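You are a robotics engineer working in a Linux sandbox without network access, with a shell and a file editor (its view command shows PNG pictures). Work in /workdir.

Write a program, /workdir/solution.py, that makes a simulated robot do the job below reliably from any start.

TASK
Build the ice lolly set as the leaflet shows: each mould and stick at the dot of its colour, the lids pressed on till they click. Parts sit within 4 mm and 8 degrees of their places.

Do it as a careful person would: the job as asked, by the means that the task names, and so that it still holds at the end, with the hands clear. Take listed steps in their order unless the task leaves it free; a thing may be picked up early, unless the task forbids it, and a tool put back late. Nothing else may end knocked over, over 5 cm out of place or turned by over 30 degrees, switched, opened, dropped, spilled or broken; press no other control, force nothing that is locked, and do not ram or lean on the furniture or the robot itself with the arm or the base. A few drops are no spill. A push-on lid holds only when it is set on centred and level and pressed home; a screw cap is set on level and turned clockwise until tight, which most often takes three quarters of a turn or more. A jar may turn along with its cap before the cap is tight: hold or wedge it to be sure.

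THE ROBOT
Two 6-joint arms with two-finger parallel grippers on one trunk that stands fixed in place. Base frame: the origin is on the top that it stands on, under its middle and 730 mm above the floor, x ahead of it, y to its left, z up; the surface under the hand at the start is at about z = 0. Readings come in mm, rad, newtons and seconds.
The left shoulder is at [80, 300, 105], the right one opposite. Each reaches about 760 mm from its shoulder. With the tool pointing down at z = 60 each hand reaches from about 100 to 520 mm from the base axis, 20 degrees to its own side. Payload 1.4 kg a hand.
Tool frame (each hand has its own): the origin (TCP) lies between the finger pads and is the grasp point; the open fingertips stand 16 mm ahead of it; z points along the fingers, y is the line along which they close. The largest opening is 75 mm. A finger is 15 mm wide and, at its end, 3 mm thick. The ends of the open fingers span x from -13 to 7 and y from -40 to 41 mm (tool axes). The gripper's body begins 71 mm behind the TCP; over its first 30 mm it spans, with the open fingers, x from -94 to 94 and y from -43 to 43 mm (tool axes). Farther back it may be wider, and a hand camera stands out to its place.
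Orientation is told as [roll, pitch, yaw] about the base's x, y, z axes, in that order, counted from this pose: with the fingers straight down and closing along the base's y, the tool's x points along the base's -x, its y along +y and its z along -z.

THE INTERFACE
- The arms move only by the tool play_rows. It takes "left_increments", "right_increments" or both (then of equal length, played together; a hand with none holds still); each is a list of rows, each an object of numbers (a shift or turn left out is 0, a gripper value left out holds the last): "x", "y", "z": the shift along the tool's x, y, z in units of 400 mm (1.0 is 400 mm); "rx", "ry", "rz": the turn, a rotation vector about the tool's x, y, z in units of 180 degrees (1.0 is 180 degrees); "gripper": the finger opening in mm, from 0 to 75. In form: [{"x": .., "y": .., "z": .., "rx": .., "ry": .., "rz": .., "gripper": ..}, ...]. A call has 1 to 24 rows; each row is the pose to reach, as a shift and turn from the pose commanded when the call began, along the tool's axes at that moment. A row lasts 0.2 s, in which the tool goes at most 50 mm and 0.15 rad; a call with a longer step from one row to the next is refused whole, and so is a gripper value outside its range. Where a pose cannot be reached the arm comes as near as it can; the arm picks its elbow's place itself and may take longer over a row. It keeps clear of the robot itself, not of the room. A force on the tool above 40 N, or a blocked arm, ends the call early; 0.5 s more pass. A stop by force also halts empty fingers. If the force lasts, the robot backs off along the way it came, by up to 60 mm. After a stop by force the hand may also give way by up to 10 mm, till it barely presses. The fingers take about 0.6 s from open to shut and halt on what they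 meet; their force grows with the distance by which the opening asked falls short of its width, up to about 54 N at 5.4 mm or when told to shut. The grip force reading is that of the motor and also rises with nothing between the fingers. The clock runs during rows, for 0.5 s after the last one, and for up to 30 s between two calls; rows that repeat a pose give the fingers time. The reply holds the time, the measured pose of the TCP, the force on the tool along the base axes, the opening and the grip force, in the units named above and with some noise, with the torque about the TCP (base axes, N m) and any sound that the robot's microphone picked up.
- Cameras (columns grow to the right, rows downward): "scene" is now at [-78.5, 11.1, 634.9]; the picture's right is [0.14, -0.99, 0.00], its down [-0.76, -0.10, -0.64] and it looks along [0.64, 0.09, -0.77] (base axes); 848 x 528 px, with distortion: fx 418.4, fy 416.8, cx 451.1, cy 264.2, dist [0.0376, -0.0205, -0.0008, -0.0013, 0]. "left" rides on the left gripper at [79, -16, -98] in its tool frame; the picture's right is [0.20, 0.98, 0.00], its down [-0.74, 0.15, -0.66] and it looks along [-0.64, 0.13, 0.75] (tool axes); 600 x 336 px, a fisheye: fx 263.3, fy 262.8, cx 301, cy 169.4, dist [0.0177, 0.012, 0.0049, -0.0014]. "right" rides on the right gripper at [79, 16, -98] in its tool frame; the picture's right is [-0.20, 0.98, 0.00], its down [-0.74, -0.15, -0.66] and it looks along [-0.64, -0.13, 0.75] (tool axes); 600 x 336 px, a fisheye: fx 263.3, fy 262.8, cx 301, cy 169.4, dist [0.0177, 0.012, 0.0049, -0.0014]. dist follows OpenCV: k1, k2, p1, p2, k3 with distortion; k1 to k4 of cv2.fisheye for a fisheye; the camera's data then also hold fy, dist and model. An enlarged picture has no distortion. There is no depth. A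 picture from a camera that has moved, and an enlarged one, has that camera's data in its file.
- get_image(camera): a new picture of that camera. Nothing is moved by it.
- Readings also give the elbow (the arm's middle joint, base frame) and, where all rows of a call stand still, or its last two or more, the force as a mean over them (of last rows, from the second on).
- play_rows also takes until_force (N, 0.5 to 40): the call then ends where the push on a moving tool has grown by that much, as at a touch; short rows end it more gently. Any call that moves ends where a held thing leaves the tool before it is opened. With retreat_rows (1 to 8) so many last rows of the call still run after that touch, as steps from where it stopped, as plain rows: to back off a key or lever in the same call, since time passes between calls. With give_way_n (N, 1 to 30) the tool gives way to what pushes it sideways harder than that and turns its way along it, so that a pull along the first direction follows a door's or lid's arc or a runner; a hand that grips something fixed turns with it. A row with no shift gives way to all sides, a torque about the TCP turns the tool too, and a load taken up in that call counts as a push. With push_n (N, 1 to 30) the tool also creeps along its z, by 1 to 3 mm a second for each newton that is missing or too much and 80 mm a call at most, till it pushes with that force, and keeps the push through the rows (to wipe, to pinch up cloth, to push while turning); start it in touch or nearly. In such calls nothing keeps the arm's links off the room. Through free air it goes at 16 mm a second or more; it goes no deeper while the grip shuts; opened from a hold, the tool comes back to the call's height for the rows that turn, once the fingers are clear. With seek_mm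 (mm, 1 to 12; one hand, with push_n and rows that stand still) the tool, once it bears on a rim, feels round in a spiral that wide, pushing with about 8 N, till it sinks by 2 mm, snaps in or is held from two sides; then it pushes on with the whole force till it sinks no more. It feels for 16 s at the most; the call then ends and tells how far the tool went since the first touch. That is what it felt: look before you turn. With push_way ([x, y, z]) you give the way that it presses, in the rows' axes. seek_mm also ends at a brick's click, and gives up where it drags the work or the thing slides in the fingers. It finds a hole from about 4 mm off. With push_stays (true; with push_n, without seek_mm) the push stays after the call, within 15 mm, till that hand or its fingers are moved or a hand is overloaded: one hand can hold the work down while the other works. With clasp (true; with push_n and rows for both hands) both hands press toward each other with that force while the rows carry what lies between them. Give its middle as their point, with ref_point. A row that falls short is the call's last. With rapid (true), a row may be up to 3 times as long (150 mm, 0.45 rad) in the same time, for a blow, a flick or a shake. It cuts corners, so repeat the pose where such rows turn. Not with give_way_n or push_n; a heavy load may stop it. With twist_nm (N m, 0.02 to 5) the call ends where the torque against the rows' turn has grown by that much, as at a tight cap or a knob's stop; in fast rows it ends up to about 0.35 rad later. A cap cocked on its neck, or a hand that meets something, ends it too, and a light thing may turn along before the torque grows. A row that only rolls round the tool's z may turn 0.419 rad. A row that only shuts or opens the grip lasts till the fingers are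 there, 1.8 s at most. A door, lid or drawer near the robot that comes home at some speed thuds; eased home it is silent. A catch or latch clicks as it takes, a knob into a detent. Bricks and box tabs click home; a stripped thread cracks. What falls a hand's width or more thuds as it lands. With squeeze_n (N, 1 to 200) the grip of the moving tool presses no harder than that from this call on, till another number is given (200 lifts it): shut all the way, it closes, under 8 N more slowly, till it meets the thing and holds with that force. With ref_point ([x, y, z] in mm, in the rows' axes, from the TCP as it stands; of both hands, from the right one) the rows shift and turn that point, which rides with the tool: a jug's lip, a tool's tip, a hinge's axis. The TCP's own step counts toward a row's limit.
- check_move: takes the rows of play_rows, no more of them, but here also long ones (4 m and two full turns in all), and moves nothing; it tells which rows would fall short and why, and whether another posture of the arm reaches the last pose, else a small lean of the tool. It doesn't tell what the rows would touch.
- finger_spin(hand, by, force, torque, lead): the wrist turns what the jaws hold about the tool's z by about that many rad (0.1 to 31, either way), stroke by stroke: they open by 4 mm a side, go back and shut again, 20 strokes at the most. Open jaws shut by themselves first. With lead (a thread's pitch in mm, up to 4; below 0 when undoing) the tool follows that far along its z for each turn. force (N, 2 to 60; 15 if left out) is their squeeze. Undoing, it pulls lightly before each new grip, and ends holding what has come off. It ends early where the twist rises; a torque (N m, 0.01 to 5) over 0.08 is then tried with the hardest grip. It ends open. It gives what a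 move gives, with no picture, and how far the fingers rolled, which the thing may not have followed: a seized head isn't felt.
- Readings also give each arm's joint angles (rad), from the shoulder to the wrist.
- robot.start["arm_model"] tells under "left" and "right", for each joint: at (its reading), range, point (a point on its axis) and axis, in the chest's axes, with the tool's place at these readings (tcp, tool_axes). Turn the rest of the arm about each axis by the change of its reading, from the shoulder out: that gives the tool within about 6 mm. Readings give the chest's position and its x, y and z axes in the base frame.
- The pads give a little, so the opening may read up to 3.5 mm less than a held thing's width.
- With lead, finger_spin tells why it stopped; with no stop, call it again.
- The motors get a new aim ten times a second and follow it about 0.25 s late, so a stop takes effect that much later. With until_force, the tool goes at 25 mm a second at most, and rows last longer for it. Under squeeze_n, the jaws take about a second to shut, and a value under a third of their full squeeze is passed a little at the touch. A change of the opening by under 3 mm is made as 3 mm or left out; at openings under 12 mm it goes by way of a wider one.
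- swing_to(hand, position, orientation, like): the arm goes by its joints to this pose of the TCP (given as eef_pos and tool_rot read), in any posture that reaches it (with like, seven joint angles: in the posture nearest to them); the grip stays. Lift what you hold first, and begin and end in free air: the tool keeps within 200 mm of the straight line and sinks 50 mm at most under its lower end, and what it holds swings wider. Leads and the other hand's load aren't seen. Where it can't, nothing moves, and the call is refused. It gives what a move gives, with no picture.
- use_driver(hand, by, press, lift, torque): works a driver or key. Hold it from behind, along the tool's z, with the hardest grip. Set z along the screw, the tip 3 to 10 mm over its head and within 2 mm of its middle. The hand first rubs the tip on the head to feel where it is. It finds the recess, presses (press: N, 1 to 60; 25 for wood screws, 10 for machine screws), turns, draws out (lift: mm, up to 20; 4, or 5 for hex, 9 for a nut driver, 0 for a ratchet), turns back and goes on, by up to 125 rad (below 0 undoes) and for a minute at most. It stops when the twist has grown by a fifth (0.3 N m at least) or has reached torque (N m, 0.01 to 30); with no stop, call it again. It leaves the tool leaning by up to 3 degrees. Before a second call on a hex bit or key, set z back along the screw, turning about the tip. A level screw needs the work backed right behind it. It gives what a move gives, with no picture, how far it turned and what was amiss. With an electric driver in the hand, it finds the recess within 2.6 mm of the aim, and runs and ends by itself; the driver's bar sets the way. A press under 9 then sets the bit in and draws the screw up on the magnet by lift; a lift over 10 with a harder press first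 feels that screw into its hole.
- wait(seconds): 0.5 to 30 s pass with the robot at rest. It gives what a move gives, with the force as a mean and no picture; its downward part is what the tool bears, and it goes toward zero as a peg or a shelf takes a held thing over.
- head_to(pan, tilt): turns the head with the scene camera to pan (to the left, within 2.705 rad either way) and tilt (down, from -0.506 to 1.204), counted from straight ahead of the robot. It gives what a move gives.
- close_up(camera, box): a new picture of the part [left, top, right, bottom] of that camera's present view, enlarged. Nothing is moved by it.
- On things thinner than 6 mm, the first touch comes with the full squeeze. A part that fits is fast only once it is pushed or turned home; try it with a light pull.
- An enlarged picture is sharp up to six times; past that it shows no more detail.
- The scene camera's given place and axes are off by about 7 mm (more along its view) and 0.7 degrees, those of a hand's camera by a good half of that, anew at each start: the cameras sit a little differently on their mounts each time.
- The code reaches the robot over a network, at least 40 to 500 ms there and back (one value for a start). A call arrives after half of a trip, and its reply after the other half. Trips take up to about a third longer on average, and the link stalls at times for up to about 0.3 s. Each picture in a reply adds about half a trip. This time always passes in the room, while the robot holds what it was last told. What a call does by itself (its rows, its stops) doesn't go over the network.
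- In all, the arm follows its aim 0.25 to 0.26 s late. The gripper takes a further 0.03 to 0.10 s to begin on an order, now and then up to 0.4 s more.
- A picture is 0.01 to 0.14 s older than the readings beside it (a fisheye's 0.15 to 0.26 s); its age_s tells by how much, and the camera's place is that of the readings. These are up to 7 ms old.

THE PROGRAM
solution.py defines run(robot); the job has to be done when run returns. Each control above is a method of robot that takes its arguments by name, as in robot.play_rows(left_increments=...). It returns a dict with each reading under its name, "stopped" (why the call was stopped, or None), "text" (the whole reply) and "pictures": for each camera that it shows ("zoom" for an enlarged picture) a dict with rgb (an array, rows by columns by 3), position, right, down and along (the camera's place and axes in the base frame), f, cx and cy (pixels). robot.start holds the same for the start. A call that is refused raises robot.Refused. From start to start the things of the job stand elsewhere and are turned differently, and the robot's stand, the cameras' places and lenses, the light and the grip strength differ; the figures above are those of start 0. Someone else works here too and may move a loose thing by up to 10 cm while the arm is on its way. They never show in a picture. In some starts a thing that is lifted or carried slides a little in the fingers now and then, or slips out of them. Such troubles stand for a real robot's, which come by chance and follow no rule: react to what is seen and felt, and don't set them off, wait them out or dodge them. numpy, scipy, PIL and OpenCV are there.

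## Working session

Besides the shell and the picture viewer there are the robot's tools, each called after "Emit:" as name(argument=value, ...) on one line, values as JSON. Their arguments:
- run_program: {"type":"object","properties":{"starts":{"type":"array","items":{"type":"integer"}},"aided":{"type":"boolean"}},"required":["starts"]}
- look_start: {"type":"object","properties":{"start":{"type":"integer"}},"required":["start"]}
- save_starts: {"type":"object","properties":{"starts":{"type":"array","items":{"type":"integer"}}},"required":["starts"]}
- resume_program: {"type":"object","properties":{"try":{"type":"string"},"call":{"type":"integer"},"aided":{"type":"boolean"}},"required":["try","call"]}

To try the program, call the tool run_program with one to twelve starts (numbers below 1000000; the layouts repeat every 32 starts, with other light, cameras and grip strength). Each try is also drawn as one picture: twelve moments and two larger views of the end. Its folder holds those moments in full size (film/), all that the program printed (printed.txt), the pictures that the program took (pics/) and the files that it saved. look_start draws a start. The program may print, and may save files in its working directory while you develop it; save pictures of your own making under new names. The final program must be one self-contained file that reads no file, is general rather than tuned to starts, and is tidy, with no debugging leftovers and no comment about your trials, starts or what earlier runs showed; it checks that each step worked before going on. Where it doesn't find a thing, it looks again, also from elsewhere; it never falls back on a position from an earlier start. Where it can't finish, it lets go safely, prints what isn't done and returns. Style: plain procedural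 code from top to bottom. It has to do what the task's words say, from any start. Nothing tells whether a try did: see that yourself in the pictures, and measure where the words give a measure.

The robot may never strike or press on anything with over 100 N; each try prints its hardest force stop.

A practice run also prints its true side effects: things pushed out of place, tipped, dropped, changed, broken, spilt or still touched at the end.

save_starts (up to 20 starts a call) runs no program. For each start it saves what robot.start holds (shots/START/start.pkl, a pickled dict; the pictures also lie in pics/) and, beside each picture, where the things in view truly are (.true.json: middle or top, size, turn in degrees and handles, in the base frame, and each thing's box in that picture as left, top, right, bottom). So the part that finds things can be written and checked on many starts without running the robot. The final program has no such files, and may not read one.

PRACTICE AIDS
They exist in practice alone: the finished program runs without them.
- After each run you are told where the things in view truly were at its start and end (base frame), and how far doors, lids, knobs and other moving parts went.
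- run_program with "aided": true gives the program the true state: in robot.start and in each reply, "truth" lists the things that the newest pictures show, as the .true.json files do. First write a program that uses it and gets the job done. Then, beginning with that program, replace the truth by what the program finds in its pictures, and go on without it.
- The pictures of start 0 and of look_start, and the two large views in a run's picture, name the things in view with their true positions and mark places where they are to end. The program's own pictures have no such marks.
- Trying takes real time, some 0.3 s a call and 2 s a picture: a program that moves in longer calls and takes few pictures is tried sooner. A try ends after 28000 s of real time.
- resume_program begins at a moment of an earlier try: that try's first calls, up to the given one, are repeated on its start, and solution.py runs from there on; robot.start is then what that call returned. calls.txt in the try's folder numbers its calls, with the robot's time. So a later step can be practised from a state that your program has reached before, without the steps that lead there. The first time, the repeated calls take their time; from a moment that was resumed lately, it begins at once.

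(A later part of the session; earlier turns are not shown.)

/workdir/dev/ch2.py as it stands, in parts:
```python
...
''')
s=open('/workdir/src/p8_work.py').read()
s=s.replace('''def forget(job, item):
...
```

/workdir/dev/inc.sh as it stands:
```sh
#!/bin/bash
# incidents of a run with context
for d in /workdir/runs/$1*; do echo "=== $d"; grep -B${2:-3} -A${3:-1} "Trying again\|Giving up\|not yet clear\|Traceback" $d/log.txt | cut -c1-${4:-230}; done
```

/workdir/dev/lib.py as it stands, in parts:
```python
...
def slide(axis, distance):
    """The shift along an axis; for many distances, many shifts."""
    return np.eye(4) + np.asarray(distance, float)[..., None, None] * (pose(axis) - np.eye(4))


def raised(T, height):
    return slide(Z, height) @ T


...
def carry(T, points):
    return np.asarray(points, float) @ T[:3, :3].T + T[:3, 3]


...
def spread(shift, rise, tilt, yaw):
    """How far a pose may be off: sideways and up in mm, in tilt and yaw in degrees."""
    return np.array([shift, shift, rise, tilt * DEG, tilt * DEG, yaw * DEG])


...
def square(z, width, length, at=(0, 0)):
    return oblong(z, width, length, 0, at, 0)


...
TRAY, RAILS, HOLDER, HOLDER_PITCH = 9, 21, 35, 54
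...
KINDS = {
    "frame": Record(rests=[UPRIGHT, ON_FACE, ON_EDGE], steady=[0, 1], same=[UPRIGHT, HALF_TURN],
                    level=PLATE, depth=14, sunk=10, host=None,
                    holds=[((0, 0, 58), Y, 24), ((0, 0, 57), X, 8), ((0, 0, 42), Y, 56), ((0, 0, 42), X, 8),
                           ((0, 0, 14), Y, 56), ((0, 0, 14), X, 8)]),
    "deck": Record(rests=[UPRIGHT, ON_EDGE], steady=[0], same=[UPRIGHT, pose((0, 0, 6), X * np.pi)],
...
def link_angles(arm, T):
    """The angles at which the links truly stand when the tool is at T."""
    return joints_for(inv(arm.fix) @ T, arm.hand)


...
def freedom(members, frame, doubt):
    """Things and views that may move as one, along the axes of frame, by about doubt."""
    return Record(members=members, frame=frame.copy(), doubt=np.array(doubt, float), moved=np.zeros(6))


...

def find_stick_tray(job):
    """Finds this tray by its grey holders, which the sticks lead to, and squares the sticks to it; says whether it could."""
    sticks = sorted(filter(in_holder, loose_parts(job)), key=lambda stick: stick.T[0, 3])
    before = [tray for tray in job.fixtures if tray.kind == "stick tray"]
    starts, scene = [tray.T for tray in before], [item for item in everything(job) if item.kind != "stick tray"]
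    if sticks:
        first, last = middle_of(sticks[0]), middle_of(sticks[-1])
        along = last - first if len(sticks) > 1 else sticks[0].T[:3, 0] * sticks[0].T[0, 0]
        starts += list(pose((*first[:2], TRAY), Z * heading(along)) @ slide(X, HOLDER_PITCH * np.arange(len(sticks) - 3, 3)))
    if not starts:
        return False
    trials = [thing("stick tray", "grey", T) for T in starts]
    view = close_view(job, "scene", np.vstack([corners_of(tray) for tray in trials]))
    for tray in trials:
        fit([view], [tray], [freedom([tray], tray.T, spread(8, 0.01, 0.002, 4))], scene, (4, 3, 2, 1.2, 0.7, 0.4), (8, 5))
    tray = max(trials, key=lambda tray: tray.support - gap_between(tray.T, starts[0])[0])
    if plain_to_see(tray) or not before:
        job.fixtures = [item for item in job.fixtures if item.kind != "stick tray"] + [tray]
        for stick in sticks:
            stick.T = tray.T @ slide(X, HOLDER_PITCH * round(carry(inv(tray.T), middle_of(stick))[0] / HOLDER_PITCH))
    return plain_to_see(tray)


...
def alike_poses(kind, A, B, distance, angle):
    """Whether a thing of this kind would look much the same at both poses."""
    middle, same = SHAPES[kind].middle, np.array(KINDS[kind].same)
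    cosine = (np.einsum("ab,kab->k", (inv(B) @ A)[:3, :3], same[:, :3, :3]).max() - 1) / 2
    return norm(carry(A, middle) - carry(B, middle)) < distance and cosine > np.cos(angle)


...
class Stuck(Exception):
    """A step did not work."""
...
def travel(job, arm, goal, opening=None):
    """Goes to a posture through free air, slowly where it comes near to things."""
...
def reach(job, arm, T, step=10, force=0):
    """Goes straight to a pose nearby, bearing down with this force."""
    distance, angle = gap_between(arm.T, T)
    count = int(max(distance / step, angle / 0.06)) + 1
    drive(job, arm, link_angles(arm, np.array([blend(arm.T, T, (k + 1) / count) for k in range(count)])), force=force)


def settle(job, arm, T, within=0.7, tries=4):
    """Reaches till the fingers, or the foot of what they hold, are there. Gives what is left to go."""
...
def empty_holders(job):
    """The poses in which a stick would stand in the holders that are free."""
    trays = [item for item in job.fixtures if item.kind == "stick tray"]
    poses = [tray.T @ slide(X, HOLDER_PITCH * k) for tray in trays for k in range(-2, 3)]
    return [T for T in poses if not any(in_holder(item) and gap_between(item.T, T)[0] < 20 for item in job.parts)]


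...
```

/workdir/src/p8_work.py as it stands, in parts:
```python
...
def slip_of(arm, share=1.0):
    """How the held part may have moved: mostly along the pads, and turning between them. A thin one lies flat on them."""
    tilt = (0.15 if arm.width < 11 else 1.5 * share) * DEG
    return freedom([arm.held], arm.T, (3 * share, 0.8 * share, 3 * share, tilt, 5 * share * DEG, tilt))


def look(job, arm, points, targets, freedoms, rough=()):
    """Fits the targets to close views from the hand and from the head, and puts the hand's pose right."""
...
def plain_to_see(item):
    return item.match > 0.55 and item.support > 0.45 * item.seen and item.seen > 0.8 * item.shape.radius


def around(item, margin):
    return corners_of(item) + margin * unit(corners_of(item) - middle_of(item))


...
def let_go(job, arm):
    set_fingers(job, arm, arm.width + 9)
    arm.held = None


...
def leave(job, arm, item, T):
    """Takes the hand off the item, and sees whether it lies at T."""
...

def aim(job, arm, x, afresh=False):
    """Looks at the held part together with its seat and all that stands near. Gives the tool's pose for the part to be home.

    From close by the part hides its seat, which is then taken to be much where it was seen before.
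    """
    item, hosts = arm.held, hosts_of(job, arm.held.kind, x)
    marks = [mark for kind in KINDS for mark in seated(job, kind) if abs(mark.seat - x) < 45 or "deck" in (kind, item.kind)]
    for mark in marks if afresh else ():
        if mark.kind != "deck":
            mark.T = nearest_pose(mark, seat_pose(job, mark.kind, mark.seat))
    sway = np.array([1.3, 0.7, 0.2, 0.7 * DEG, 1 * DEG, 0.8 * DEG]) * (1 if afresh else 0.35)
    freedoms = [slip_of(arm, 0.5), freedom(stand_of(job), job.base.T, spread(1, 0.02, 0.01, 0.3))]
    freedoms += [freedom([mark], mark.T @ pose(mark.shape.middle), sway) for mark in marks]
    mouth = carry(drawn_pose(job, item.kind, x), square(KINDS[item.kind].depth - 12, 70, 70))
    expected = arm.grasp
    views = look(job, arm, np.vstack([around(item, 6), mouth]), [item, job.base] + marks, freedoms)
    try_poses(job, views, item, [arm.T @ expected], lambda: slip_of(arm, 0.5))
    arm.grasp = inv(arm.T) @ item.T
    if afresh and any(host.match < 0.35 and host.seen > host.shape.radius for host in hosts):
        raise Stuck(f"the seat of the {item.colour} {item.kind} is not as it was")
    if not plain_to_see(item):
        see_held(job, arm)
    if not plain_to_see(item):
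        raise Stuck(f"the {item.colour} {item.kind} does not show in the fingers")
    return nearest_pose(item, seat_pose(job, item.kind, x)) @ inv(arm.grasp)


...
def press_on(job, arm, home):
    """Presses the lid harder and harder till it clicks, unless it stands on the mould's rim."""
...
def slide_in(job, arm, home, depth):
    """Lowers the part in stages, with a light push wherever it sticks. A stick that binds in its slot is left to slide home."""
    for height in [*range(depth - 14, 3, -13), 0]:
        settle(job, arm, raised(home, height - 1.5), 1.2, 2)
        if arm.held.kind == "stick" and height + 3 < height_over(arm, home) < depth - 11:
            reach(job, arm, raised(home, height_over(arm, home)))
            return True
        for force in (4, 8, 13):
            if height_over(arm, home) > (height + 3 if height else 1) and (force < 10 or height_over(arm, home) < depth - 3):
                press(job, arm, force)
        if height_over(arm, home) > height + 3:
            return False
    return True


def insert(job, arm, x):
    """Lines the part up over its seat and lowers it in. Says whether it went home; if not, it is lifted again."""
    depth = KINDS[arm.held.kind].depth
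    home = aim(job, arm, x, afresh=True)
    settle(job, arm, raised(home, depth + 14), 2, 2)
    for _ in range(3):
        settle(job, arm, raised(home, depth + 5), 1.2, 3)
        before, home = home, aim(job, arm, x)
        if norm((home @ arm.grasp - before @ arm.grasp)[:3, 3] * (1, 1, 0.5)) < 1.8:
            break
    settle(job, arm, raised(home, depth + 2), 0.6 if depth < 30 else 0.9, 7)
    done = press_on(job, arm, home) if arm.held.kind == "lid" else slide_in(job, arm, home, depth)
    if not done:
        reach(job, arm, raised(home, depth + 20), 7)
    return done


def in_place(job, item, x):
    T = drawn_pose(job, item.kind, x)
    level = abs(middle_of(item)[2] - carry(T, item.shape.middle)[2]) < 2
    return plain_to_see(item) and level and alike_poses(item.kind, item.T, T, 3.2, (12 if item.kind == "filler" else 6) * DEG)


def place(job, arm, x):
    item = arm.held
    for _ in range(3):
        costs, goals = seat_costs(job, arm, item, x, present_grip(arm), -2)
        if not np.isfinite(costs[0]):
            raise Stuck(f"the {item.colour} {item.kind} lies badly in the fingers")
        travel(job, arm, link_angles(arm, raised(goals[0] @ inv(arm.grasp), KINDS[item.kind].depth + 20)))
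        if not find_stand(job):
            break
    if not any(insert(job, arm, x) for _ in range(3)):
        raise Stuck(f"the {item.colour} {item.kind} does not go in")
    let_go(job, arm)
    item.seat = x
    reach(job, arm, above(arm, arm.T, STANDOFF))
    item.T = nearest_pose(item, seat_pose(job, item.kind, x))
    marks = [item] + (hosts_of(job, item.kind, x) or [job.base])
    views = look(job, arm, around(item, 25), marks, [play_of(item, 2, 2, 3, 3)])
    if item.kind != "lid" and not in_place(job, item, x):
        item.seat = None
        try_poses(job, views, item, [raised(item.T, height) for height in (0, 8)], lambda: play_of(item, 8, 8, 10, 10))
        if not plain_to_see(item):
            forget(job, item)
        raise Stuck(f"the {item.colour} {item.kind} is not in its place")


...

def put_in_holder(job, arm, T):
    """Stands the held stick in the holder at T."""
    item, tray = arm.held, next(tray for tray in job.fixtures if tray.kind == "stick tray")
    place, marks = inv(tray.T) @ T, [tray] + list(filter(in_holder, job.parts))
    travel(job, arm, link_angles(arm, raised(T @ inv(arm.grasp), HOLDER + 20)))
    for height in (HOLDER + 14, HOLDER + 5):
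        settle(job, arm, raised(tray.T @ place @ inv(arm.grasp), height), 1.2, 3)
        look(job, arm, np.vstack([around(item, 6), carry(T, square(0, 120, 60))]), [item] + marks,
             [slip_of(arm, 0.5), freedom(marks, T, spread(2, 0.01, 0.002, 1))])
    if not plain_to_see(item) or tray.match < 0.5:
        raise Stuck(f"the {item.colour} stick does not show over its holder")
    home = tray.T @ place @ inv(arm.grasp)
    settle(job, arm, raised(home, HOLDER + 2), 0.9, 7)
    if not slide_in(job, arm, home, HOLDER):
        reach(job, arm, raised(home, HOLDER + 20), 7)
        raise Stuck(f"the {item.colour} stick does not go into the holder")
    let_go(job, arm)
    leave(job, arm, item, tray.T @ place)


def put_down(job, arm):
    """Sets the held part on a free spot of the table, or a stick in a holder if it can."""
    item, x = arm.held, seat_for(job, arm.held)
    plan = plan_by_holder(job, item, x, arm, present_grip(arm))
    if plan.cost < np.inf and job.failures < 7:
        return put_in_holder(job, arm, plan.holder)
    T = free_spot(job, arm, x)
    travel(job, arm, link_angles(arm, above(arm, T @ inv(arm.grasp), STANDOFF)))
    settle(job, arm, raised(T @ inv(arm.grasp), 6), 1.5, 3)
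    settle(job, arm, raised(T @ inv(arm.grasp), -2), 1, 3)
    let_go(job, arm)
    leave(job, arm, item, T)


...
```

View /workdir/tmp/a.png

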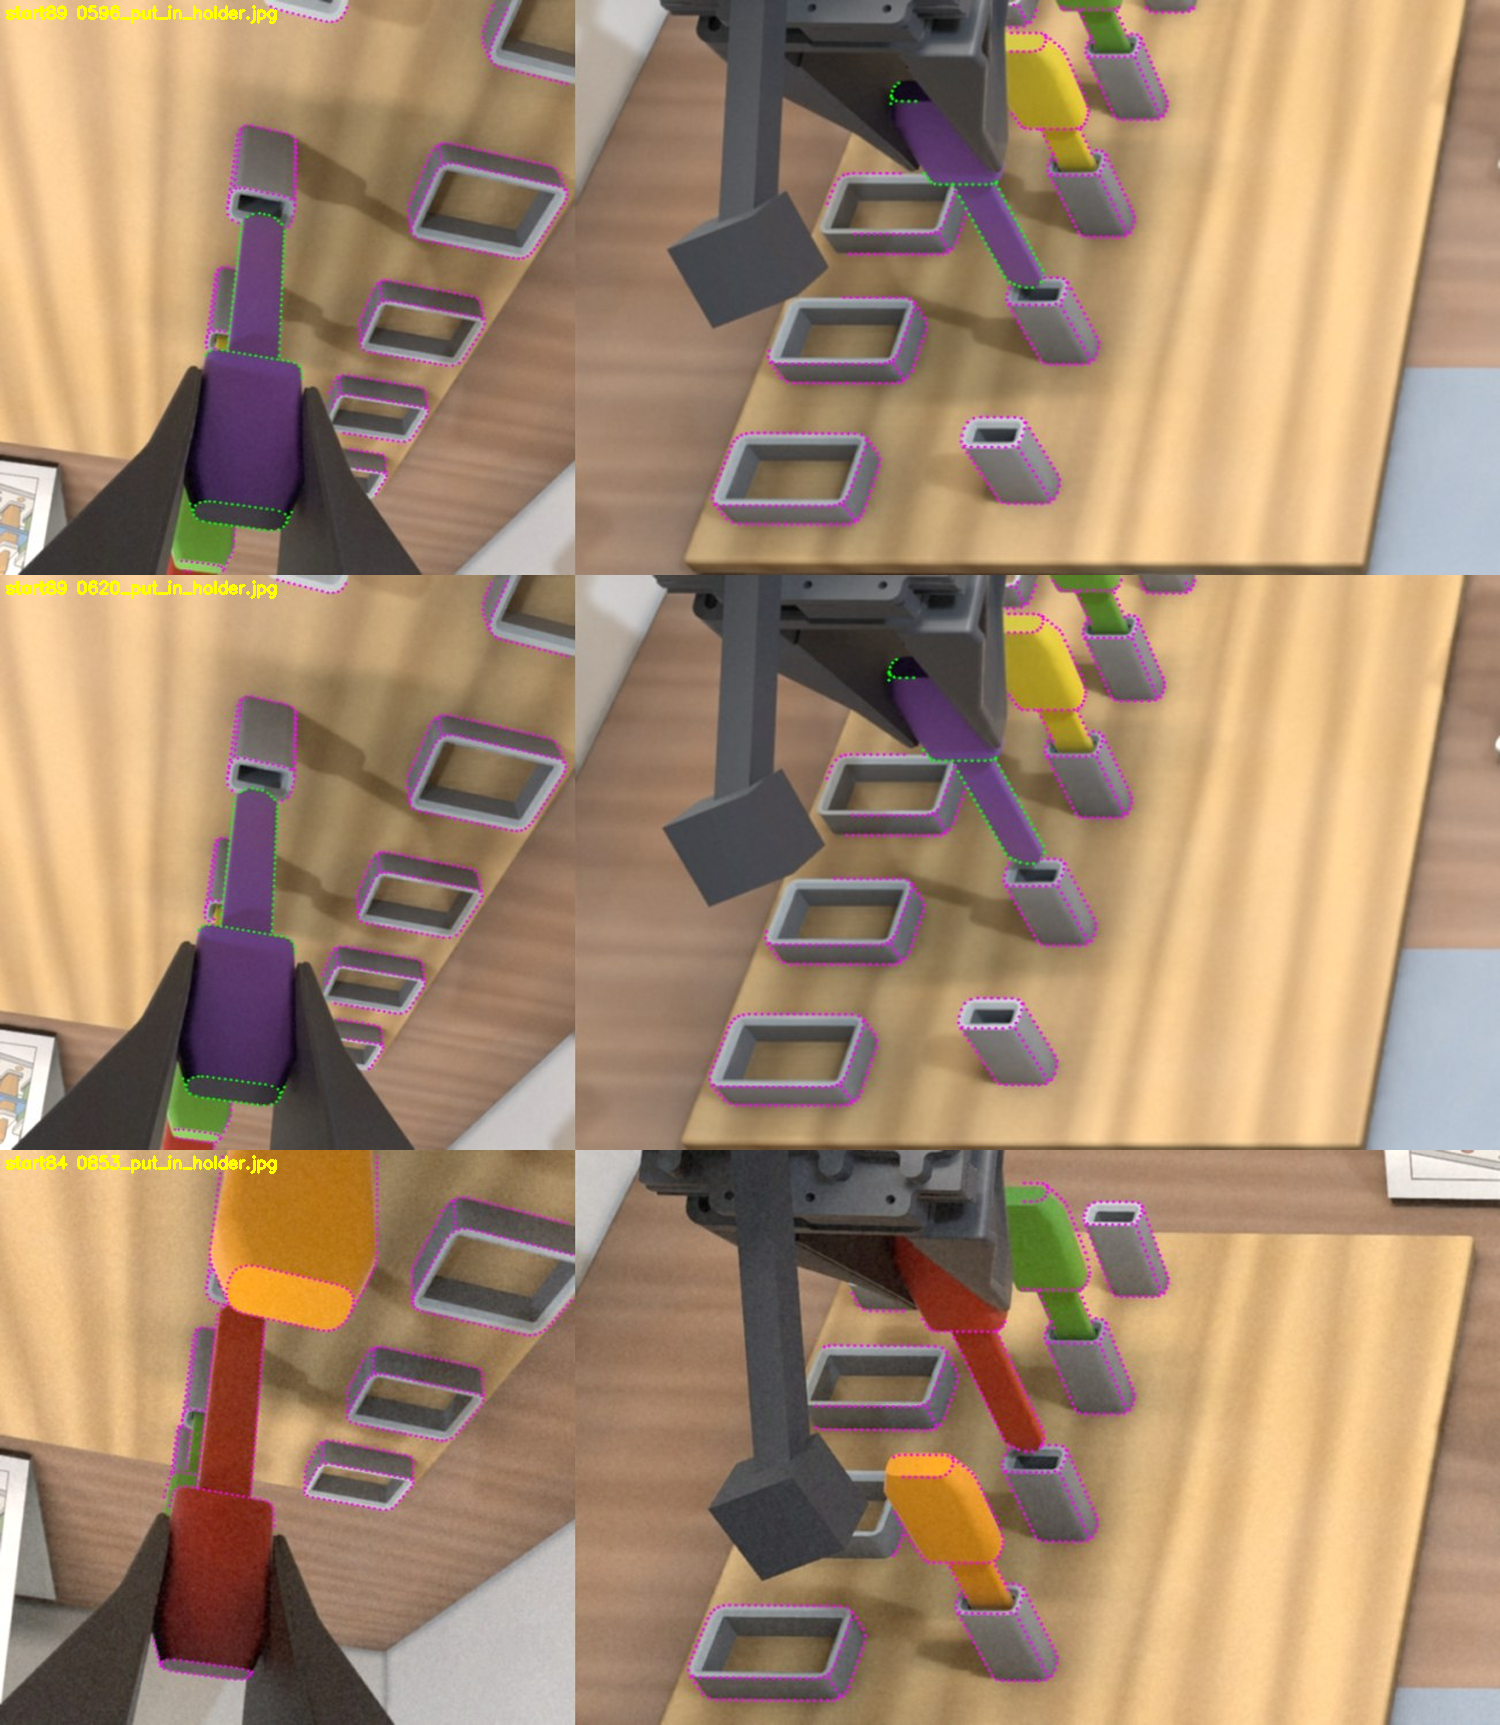

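```bash
cd /workdir; grep -A32 "PLAN purple stick \[394" runs/048_start88/log.txt | cut -c1-200 | tail -24; dev/inc.sh 048_start95 5 8 200 | cut -c1-200
```

```text
[612 791s 758r]   stand [-0.1  0.2  0.  -0.   0.   0. ] 0.32
[614 791s 761r]   look aim hand [-1.7 -2.1 -0.1 -0.  -0.1 -0.4] | [ 0.5 -0.1 -1.   0.3  0.7  0.5] [-0.   0.3  0.  -0.   0.   0. ] | stick 0.87/305 base 0.36/70 deck 0.98/610 mould 0.68/44 mould 0.78/4
[615 794s 762r]     settle (2, 2) x 1 z 194.7 left [1.3 0.2 0.9] 0.4deg F [ 3.7 -2.5  2.6]
[616 795s 763r]     settle (1.2, 3) x 1 z 185.7 left [ 0.3 -0.3 -0.7] 0.1deg F [ 3.5 -1.7  2.7]
[618 795s 766r]   look aim hand [ 1.6 -0.7 -0.2  0.  -0.1  0.1] | [ 0.1  0.1 -0.1  0.7 -0.2  0.8] [ 0.  -0.1  0.   0.   0.  -0. ] | stick 0.95/256 base 0.32/99 deck 0.98/603 mould 0.71/55 mould 0.86/5
[620 798s 767r]     settle (0.9, 7) x 2 z 182.7 left [-0.7 -0.5 -0.2] 0.1deg F [ 0.  -0.5  0.6]
[621 800s 768r]     settle (1.2, 2) x 1 z 165.2 left [ 0.1 -0.8  0.8] 0.3deg F [ 3.3 -1.7  1.8]
[622 801s 769r]     settle (1.2, 2) x 1 z 152.2 left [ 0.1 -0.7 -0.6] 0.1deg F [ 5.7 -3.9  2.4]
[623 802s 771r]     settle (1.2, 2) x 1 z 139.2 left [-0.1 -0.2 -1.1] 0.0deg F [ 3.7 -1.6  0.8]
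[624 803s 772r]     settle (1.2, 2) x 1 z 126.2 left [-0.3 -0.1  2. ] 0.1deg F [ 5.4 -3.   2.2]
[625 804s 773r]     settle (1.2, 2) x 1 z 119.2 left [-0.4  0.4 -0.7] 0.2deg F [ 2.9 -1.6  2.4]
[626 806s 774r]     fingers 33.0 -> 33.0 0.1
[629 808s 776r]   look place hand [ 1.2 -1.3  0.9  0.2 -0.   0. ] | [ 1.  -2.6 -0.8 -1.  -0.7  3. ] | stick 0.80/140 lid 0.84/201
[629 808s 776r] FAILED purple stick [381.3 -40.8  84.2] yaw -87.7 tilt 1.2 m 0.80/140 off [ 3.4  1.1 -0.8]
[629 808s 776r] PRINT Trying again: the purple stick is not in its place
[630 811s 777r]     route left 50 gaps 18 18 80 [ 0.  -0.6  1.2  1.4  0.   0. ]
[633 815s 781r] PLAN purple stick [381.3 -40.8  84.2] yaw -87.7 tilt 1.2 m 0.80/140 x 60 right cost 2.2 skew 0 tilt 32 ['24 [ 7.3  0.  88.6] [-0.5  0.  -0.8]'] 
[633 815s 781r]     route right 46 gaps 80 26 26 [0.6 0.3 1.4 1.2 0.5 1. ]
[635 822s 786r]     settle (3, 2) x 1 z 161.0 left [-0.4  0.8  1.9] 0.5deg F [ 0.5  0.4 -0.6]
[637 822s 789r]   look come_to hand [ 0.4 -2.2 -1.4 -0.1 -0.1 -0. ] | [-0.1  0.7  0.1 -0.9 -0.8 -4.1] | stick 0.77/138
[638 824s 790r]     settle (1.5, 3) x 1 z 147.7 left [-0.4 -0.7 -0.8] 0.2deg F [4.1 0.9 0.3]
[639 825s 790r]     settle (1.1, 4) x 1 z 123.7 left [ 0.1 -0.  -1. ] 0.1deg F [2.8 1.4 2.3]
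[640 827s 791r]     fingers 0 45 -> 22.8 42.1
[643 830s 796r]   look see_held hand [ 0.8  1.4  0.3  0.  -0.1 -0.1] | [-0.   0.7 -4.4  0.2  1.   0.4] | stick 0.84/254
=== /workdir/runs/048_start95
[269 297s 321r]     fingers 0 45 -> 21.4 41.0
[272 299s 325r]   look see_held hand [ 0.3  0.7  0.5 -0.   0.  -0.1] | [-4.4  0.8  4.6 -0.2  5.4  1. ] | mould 0.95/76
[272 299s 325r]     route left 92 gaps 17 17 20 [-1.2  0.3  1.5  1.2  0.5 -1.9]
[273 303s 328r]    TEXT ['stopped in row 12 (left hand): the held thing left the tool; the commanded pose is now the measured one']
[273 303s 328r] FAILED purple mould [277.4 429.9 130. ] yaw -3.6 tilt 15.5 m 0.95/76 off [-446.3    4.3   80.5]
[273 303s 328r] PRINT Trying again: the left arm was stopped: stopped in row 12 (left hand): the held thing left the tool; the commanded pose is now the measured one
[274 304s 328r] FORGET clear_hands purple mould [277.4 429.9 130.1] yaw -3.6 tilt 15.5 m 0.95/76
[275 305s 329r]     route left 55 gaps 63 63 80 [ 0.  -0.6  1.2  1.4  0.   0. ]
[279 310s 334r]   stand [-0.1  0.1 -0.   0.   0.   0. ] 0.50
[282 310s 338r] survey ('scene',) missing []
[282 310s 338r]     purple mould [270.2 499.2  10.6] yaw 82.5 tilt 87.0 m 0.81/310
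[283 310s 340r] PLAN green mould [317.4 470.1  37.5] yaw -241.7 tilt 0.0 m 0.96/165 x -100 left cost 2.6 skew 0 tilt 31 ['22 [ 0.   7.3 76.3] [ 0.  -0.5 -0.9]'] 
[283 310s 340r]     route left 35 gaps 80 17 17 [ 0.6 -0.2  2.1  0.8 -0.1 -0.1]
[285 317s 342r]     settle (3, 2) x 1 z 113.3 left [ 1.  -0.8  0.4] 0.6deg F [0.3 1.  1.6]
--
[492 528s 569r] PLAN white lid [396.6 262.   16.5] yaw -0.2 tilt 0.0 m 0.95/234 x -20 left cost 2.5 skew 0 tilt 9 ['48 [-3.8  0.  22.6] [ 0.1  0.  -1. ]'] 
[492 528s 569r]     route left 45 gaps 33 15 15 [-0.1  0.2  1.7  1.  -0.   0.1]
[494 534s 572r]     settle (3, 2) x 1 z 68.6 left [-1.2 -1.2 -0.8] 0.2deg F [2.8 1.4 0.3]
[496 534s 574r]   look come_to hand [-0.4 -0.2 -0.8  0.2 -0.  -0.1] | [0. 0. 0. 0. 0. 0.] | lid 0.00/443
[496 534s 574r] FORGET come_to white lid [396.6 262.   16.5] yaw -0.2 tilt 0.0 m 0.00/443
[496 534s 574r] PRINT Trying again: the white lid is not where it was
[497 536s 575r]     route left 37 gaps 13 13 80 [ 0.  -0.6  1.2  1.4  0.   0. ]
[501 541s 579r]   stand [-0.1  0.3  0.  -0.   0.   0.1] 0.47
[506 541s 586r] survey ('scene',) missing []
[506 541s 586r]     white lid [318.3 263.4  16.5] yaw -195.7 tilt 0.0 m 0.96/228
[507 541s 588r] PLAN white lid [471.8 232.9  16.5] yaw -1.6 tilt 0.0 m 0.96/198 x -20 left cost 2.8 skew 0 tilt 22 ['48 [-6.3  0.  20.9] [ 0.4  0.  -0.9]'] 
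[507 541s 588r]     route left 42 gaps 80 35 35 [-0.2  0.3  1.7  0.8  0.   0.1]
[509 547s 590r]     settle (3, 2) x 1 z 66.9 left [-0.2  0.4 -0.7] 0.3deg F [0.7 0.3 1.6]
[511 547s 591r]   look come_to hand [ 0.8 -1.3 -1.3 -0.  -0.   0. ] | [-0.4 -0.1  0.3  0.2 -0.2 -0.1] | lid 0.98/347
```

```bash
cd /workdir; cat > dev/rep.py <<'E'
import glob
def rep(f,a,b):
    p=glob.glob('/workdir/src/'+f+'*')[0]; s=open(p).read(); assert s.count(a)==1,(s.count(a),a); open(p,'w').write(s.replace(a,b))
E
python - <<'E'
import sys; sys.path.insert(0,'dev')
from rep import rep
rep('p8','alike_poses(item.kind, item.T, T, 3.2, (12','alike_poses(item.kind, item.T, T, 4.5, (12')
rep('p8','def aim(job, arm, x, afresh=False):','def aim(job, arm, x, afresh):')
rep('p8','''    for height in [*range(depth - 14, 3, -13), 0]:
''','''    for height in [depth - 4] * (arm.held.kind == "stick") + [*range(depth - 14, 3, -13), 0]:
''')
rep('p8','''def insert(job, arm, x):
    """Lines the part up over its seat and lowers it in. Says whether it went home; if not, it is lifted again."""
    depth = KINDS[arm.held.kind].depth
    home = aim(job, arm, x, afresh=True)
    settle(job, arm, raised(home, depth + 14), 2, 2)
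    for _ in range(3):
        settle(job, arm, raised(home, depth + 5), 1.2, 3)
        before, home = home, aim(job, arm, x)
        if norm((home @ arm.grasp - before @ arm.grasp)[:3, 3] * (1, 1, 0.5)) < 1.8:
            break
    settle(job, arm, raised(home, depth + 2), 0.6 if depth < 30 else 0.9, 7)
    done = press_on(job, arm, home) if arm.held.kind == "lid" else slide_in(job, arm, home, depth)
    if not done:
        reach(job, arm, raised(home, depth + 20), 7)
    return done
''','''def insert(job, arm, sight, goal, depth):
    """Lines the part up by sight over its goal and lowers it in, this deep. Where it sticks, it is lifted for a new try."""
    for _ in range(3):
        home = sight(job, arm, goal, afresh=True)
        settle(job, arm, raised(home, depth + 14), 2, 2)
        for _ in range(3):
            settle(job, arm, raised(home, depth + 5), 1.2, 3)
            before, home = home, sight(job, arm, goal, afresh=False)
            if norm((home @ arm.grasp - before @ arm.grasp)[:3, 3] * (1, 1, 0.5)) < 1.8:
                break
        settle(job, arm, raised(home, depth + 2), 0.6 if depth < 30 else 0.9, 7)
        if press_on(job, arm, home) if arm.held.kind == "lid" else slide_in(job, arm, home, depth):
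            return let_go(job, arm)
        reach(job, arm, raised(home, depth + 20), 7)
    raise Stuck(f"the {arm.held.colour} {arm.held.kind} does not go in")
''')
rep('p8','''    if not any(insert(job, arm, x) for _ in range(3)):
        raise Stuck(f"the {item.colour} {item.kind} does not go in")
    let_go(job, arm)
    item.seat = x
''','''    insert(job, arm, aim, x, KINDS[item.kind].depth)
    item.seat = x
''')
s=open('src/p8_work.py').read()
a=s.index('def put_in_holder'); b=s.index('def put_down')
s=s[:a]+'''def aim_at_holder(job, arm, place, afresh):
    """Looks at the held stick and the tray. Gives the tool's pose for the stick to stand at this place in the tray's axes."""
    item, tray = arm.held, stick_trays(job)[0]
    marks = [tray] + list(filter(in_holder, job.parts))
    look(job, arm, np.vstack([around(item, 6), carry(tray.T @ place, square(0, 120, 60))]), [item] + marks,
         [slip_of(arm, 1 if afresh else 0.5), freedom(marks, tray.T @ place, spread(2, 0.01, 0.002, 1))])
    if not plain_to_see(item) or tray.match < 0.5:
        raise Stuck(f"the {item.colour} stick does not show over its holder")
    return tray.T @ place @ inv(arm.grasp)


def put_in_holder(job, arm, T):
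    """Stands the held stick in the holder at T."""
    item, tray = arm.held, stick_trays(job)[0]
    place = inv(tray.T) @ T
    travel(job, arm, link_angles(arm, raised(T @ inv(arm.grasp), HOLDER + 20)))
    insert(job, arm, aim_at_holder, place, HOLDER)
    leave(job, arm, item, tray.T @ place)


'''+s[b:]
open('src/p8_work.py','w').write(s)
rep('p7','''    trays = [item for item in job.fixtures if item.kind == "stick tray"]
    poses = [tray.T @ slide(X, HOLDER_PITCH * k) for tray in trays for k in range(-2, 3)]
''','''    poses = [tray.T @ slide(X, HOLDER_PITCH * k) for tray in stick_trays(job) for k in range(-2, 3)]
''')
rep('p5','''    before = [tray for tray in job.fixtures if tray.kind == "stick tray"]
''','''    before = stick_trays(job)
''')
rep('p5','''def find_stick_tray(job):''','''def stick_trays(job):
    return [item for item in job.fixtures if item.kind == "stick tray"]


def find_stick_tray(job):''')
E
dev/b.sh '{}'; cat dev/b.sh
```

```text
{}
#!/bin/bash
cd /workdir; echo "${1:-{\}}" > dev/cfg.json; python3 - <<'P'
import glob,ast
s=''.join(open(f).read() for f in sorted(glob.glob('src/p*.py')))+open('dev/debug.py').read().replace('CFGTEXT',open('dev/cfg.json').read().strip())
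ast.parse(s); open('solution.py','w').write(s)
P
cat dev/cfg.json
```

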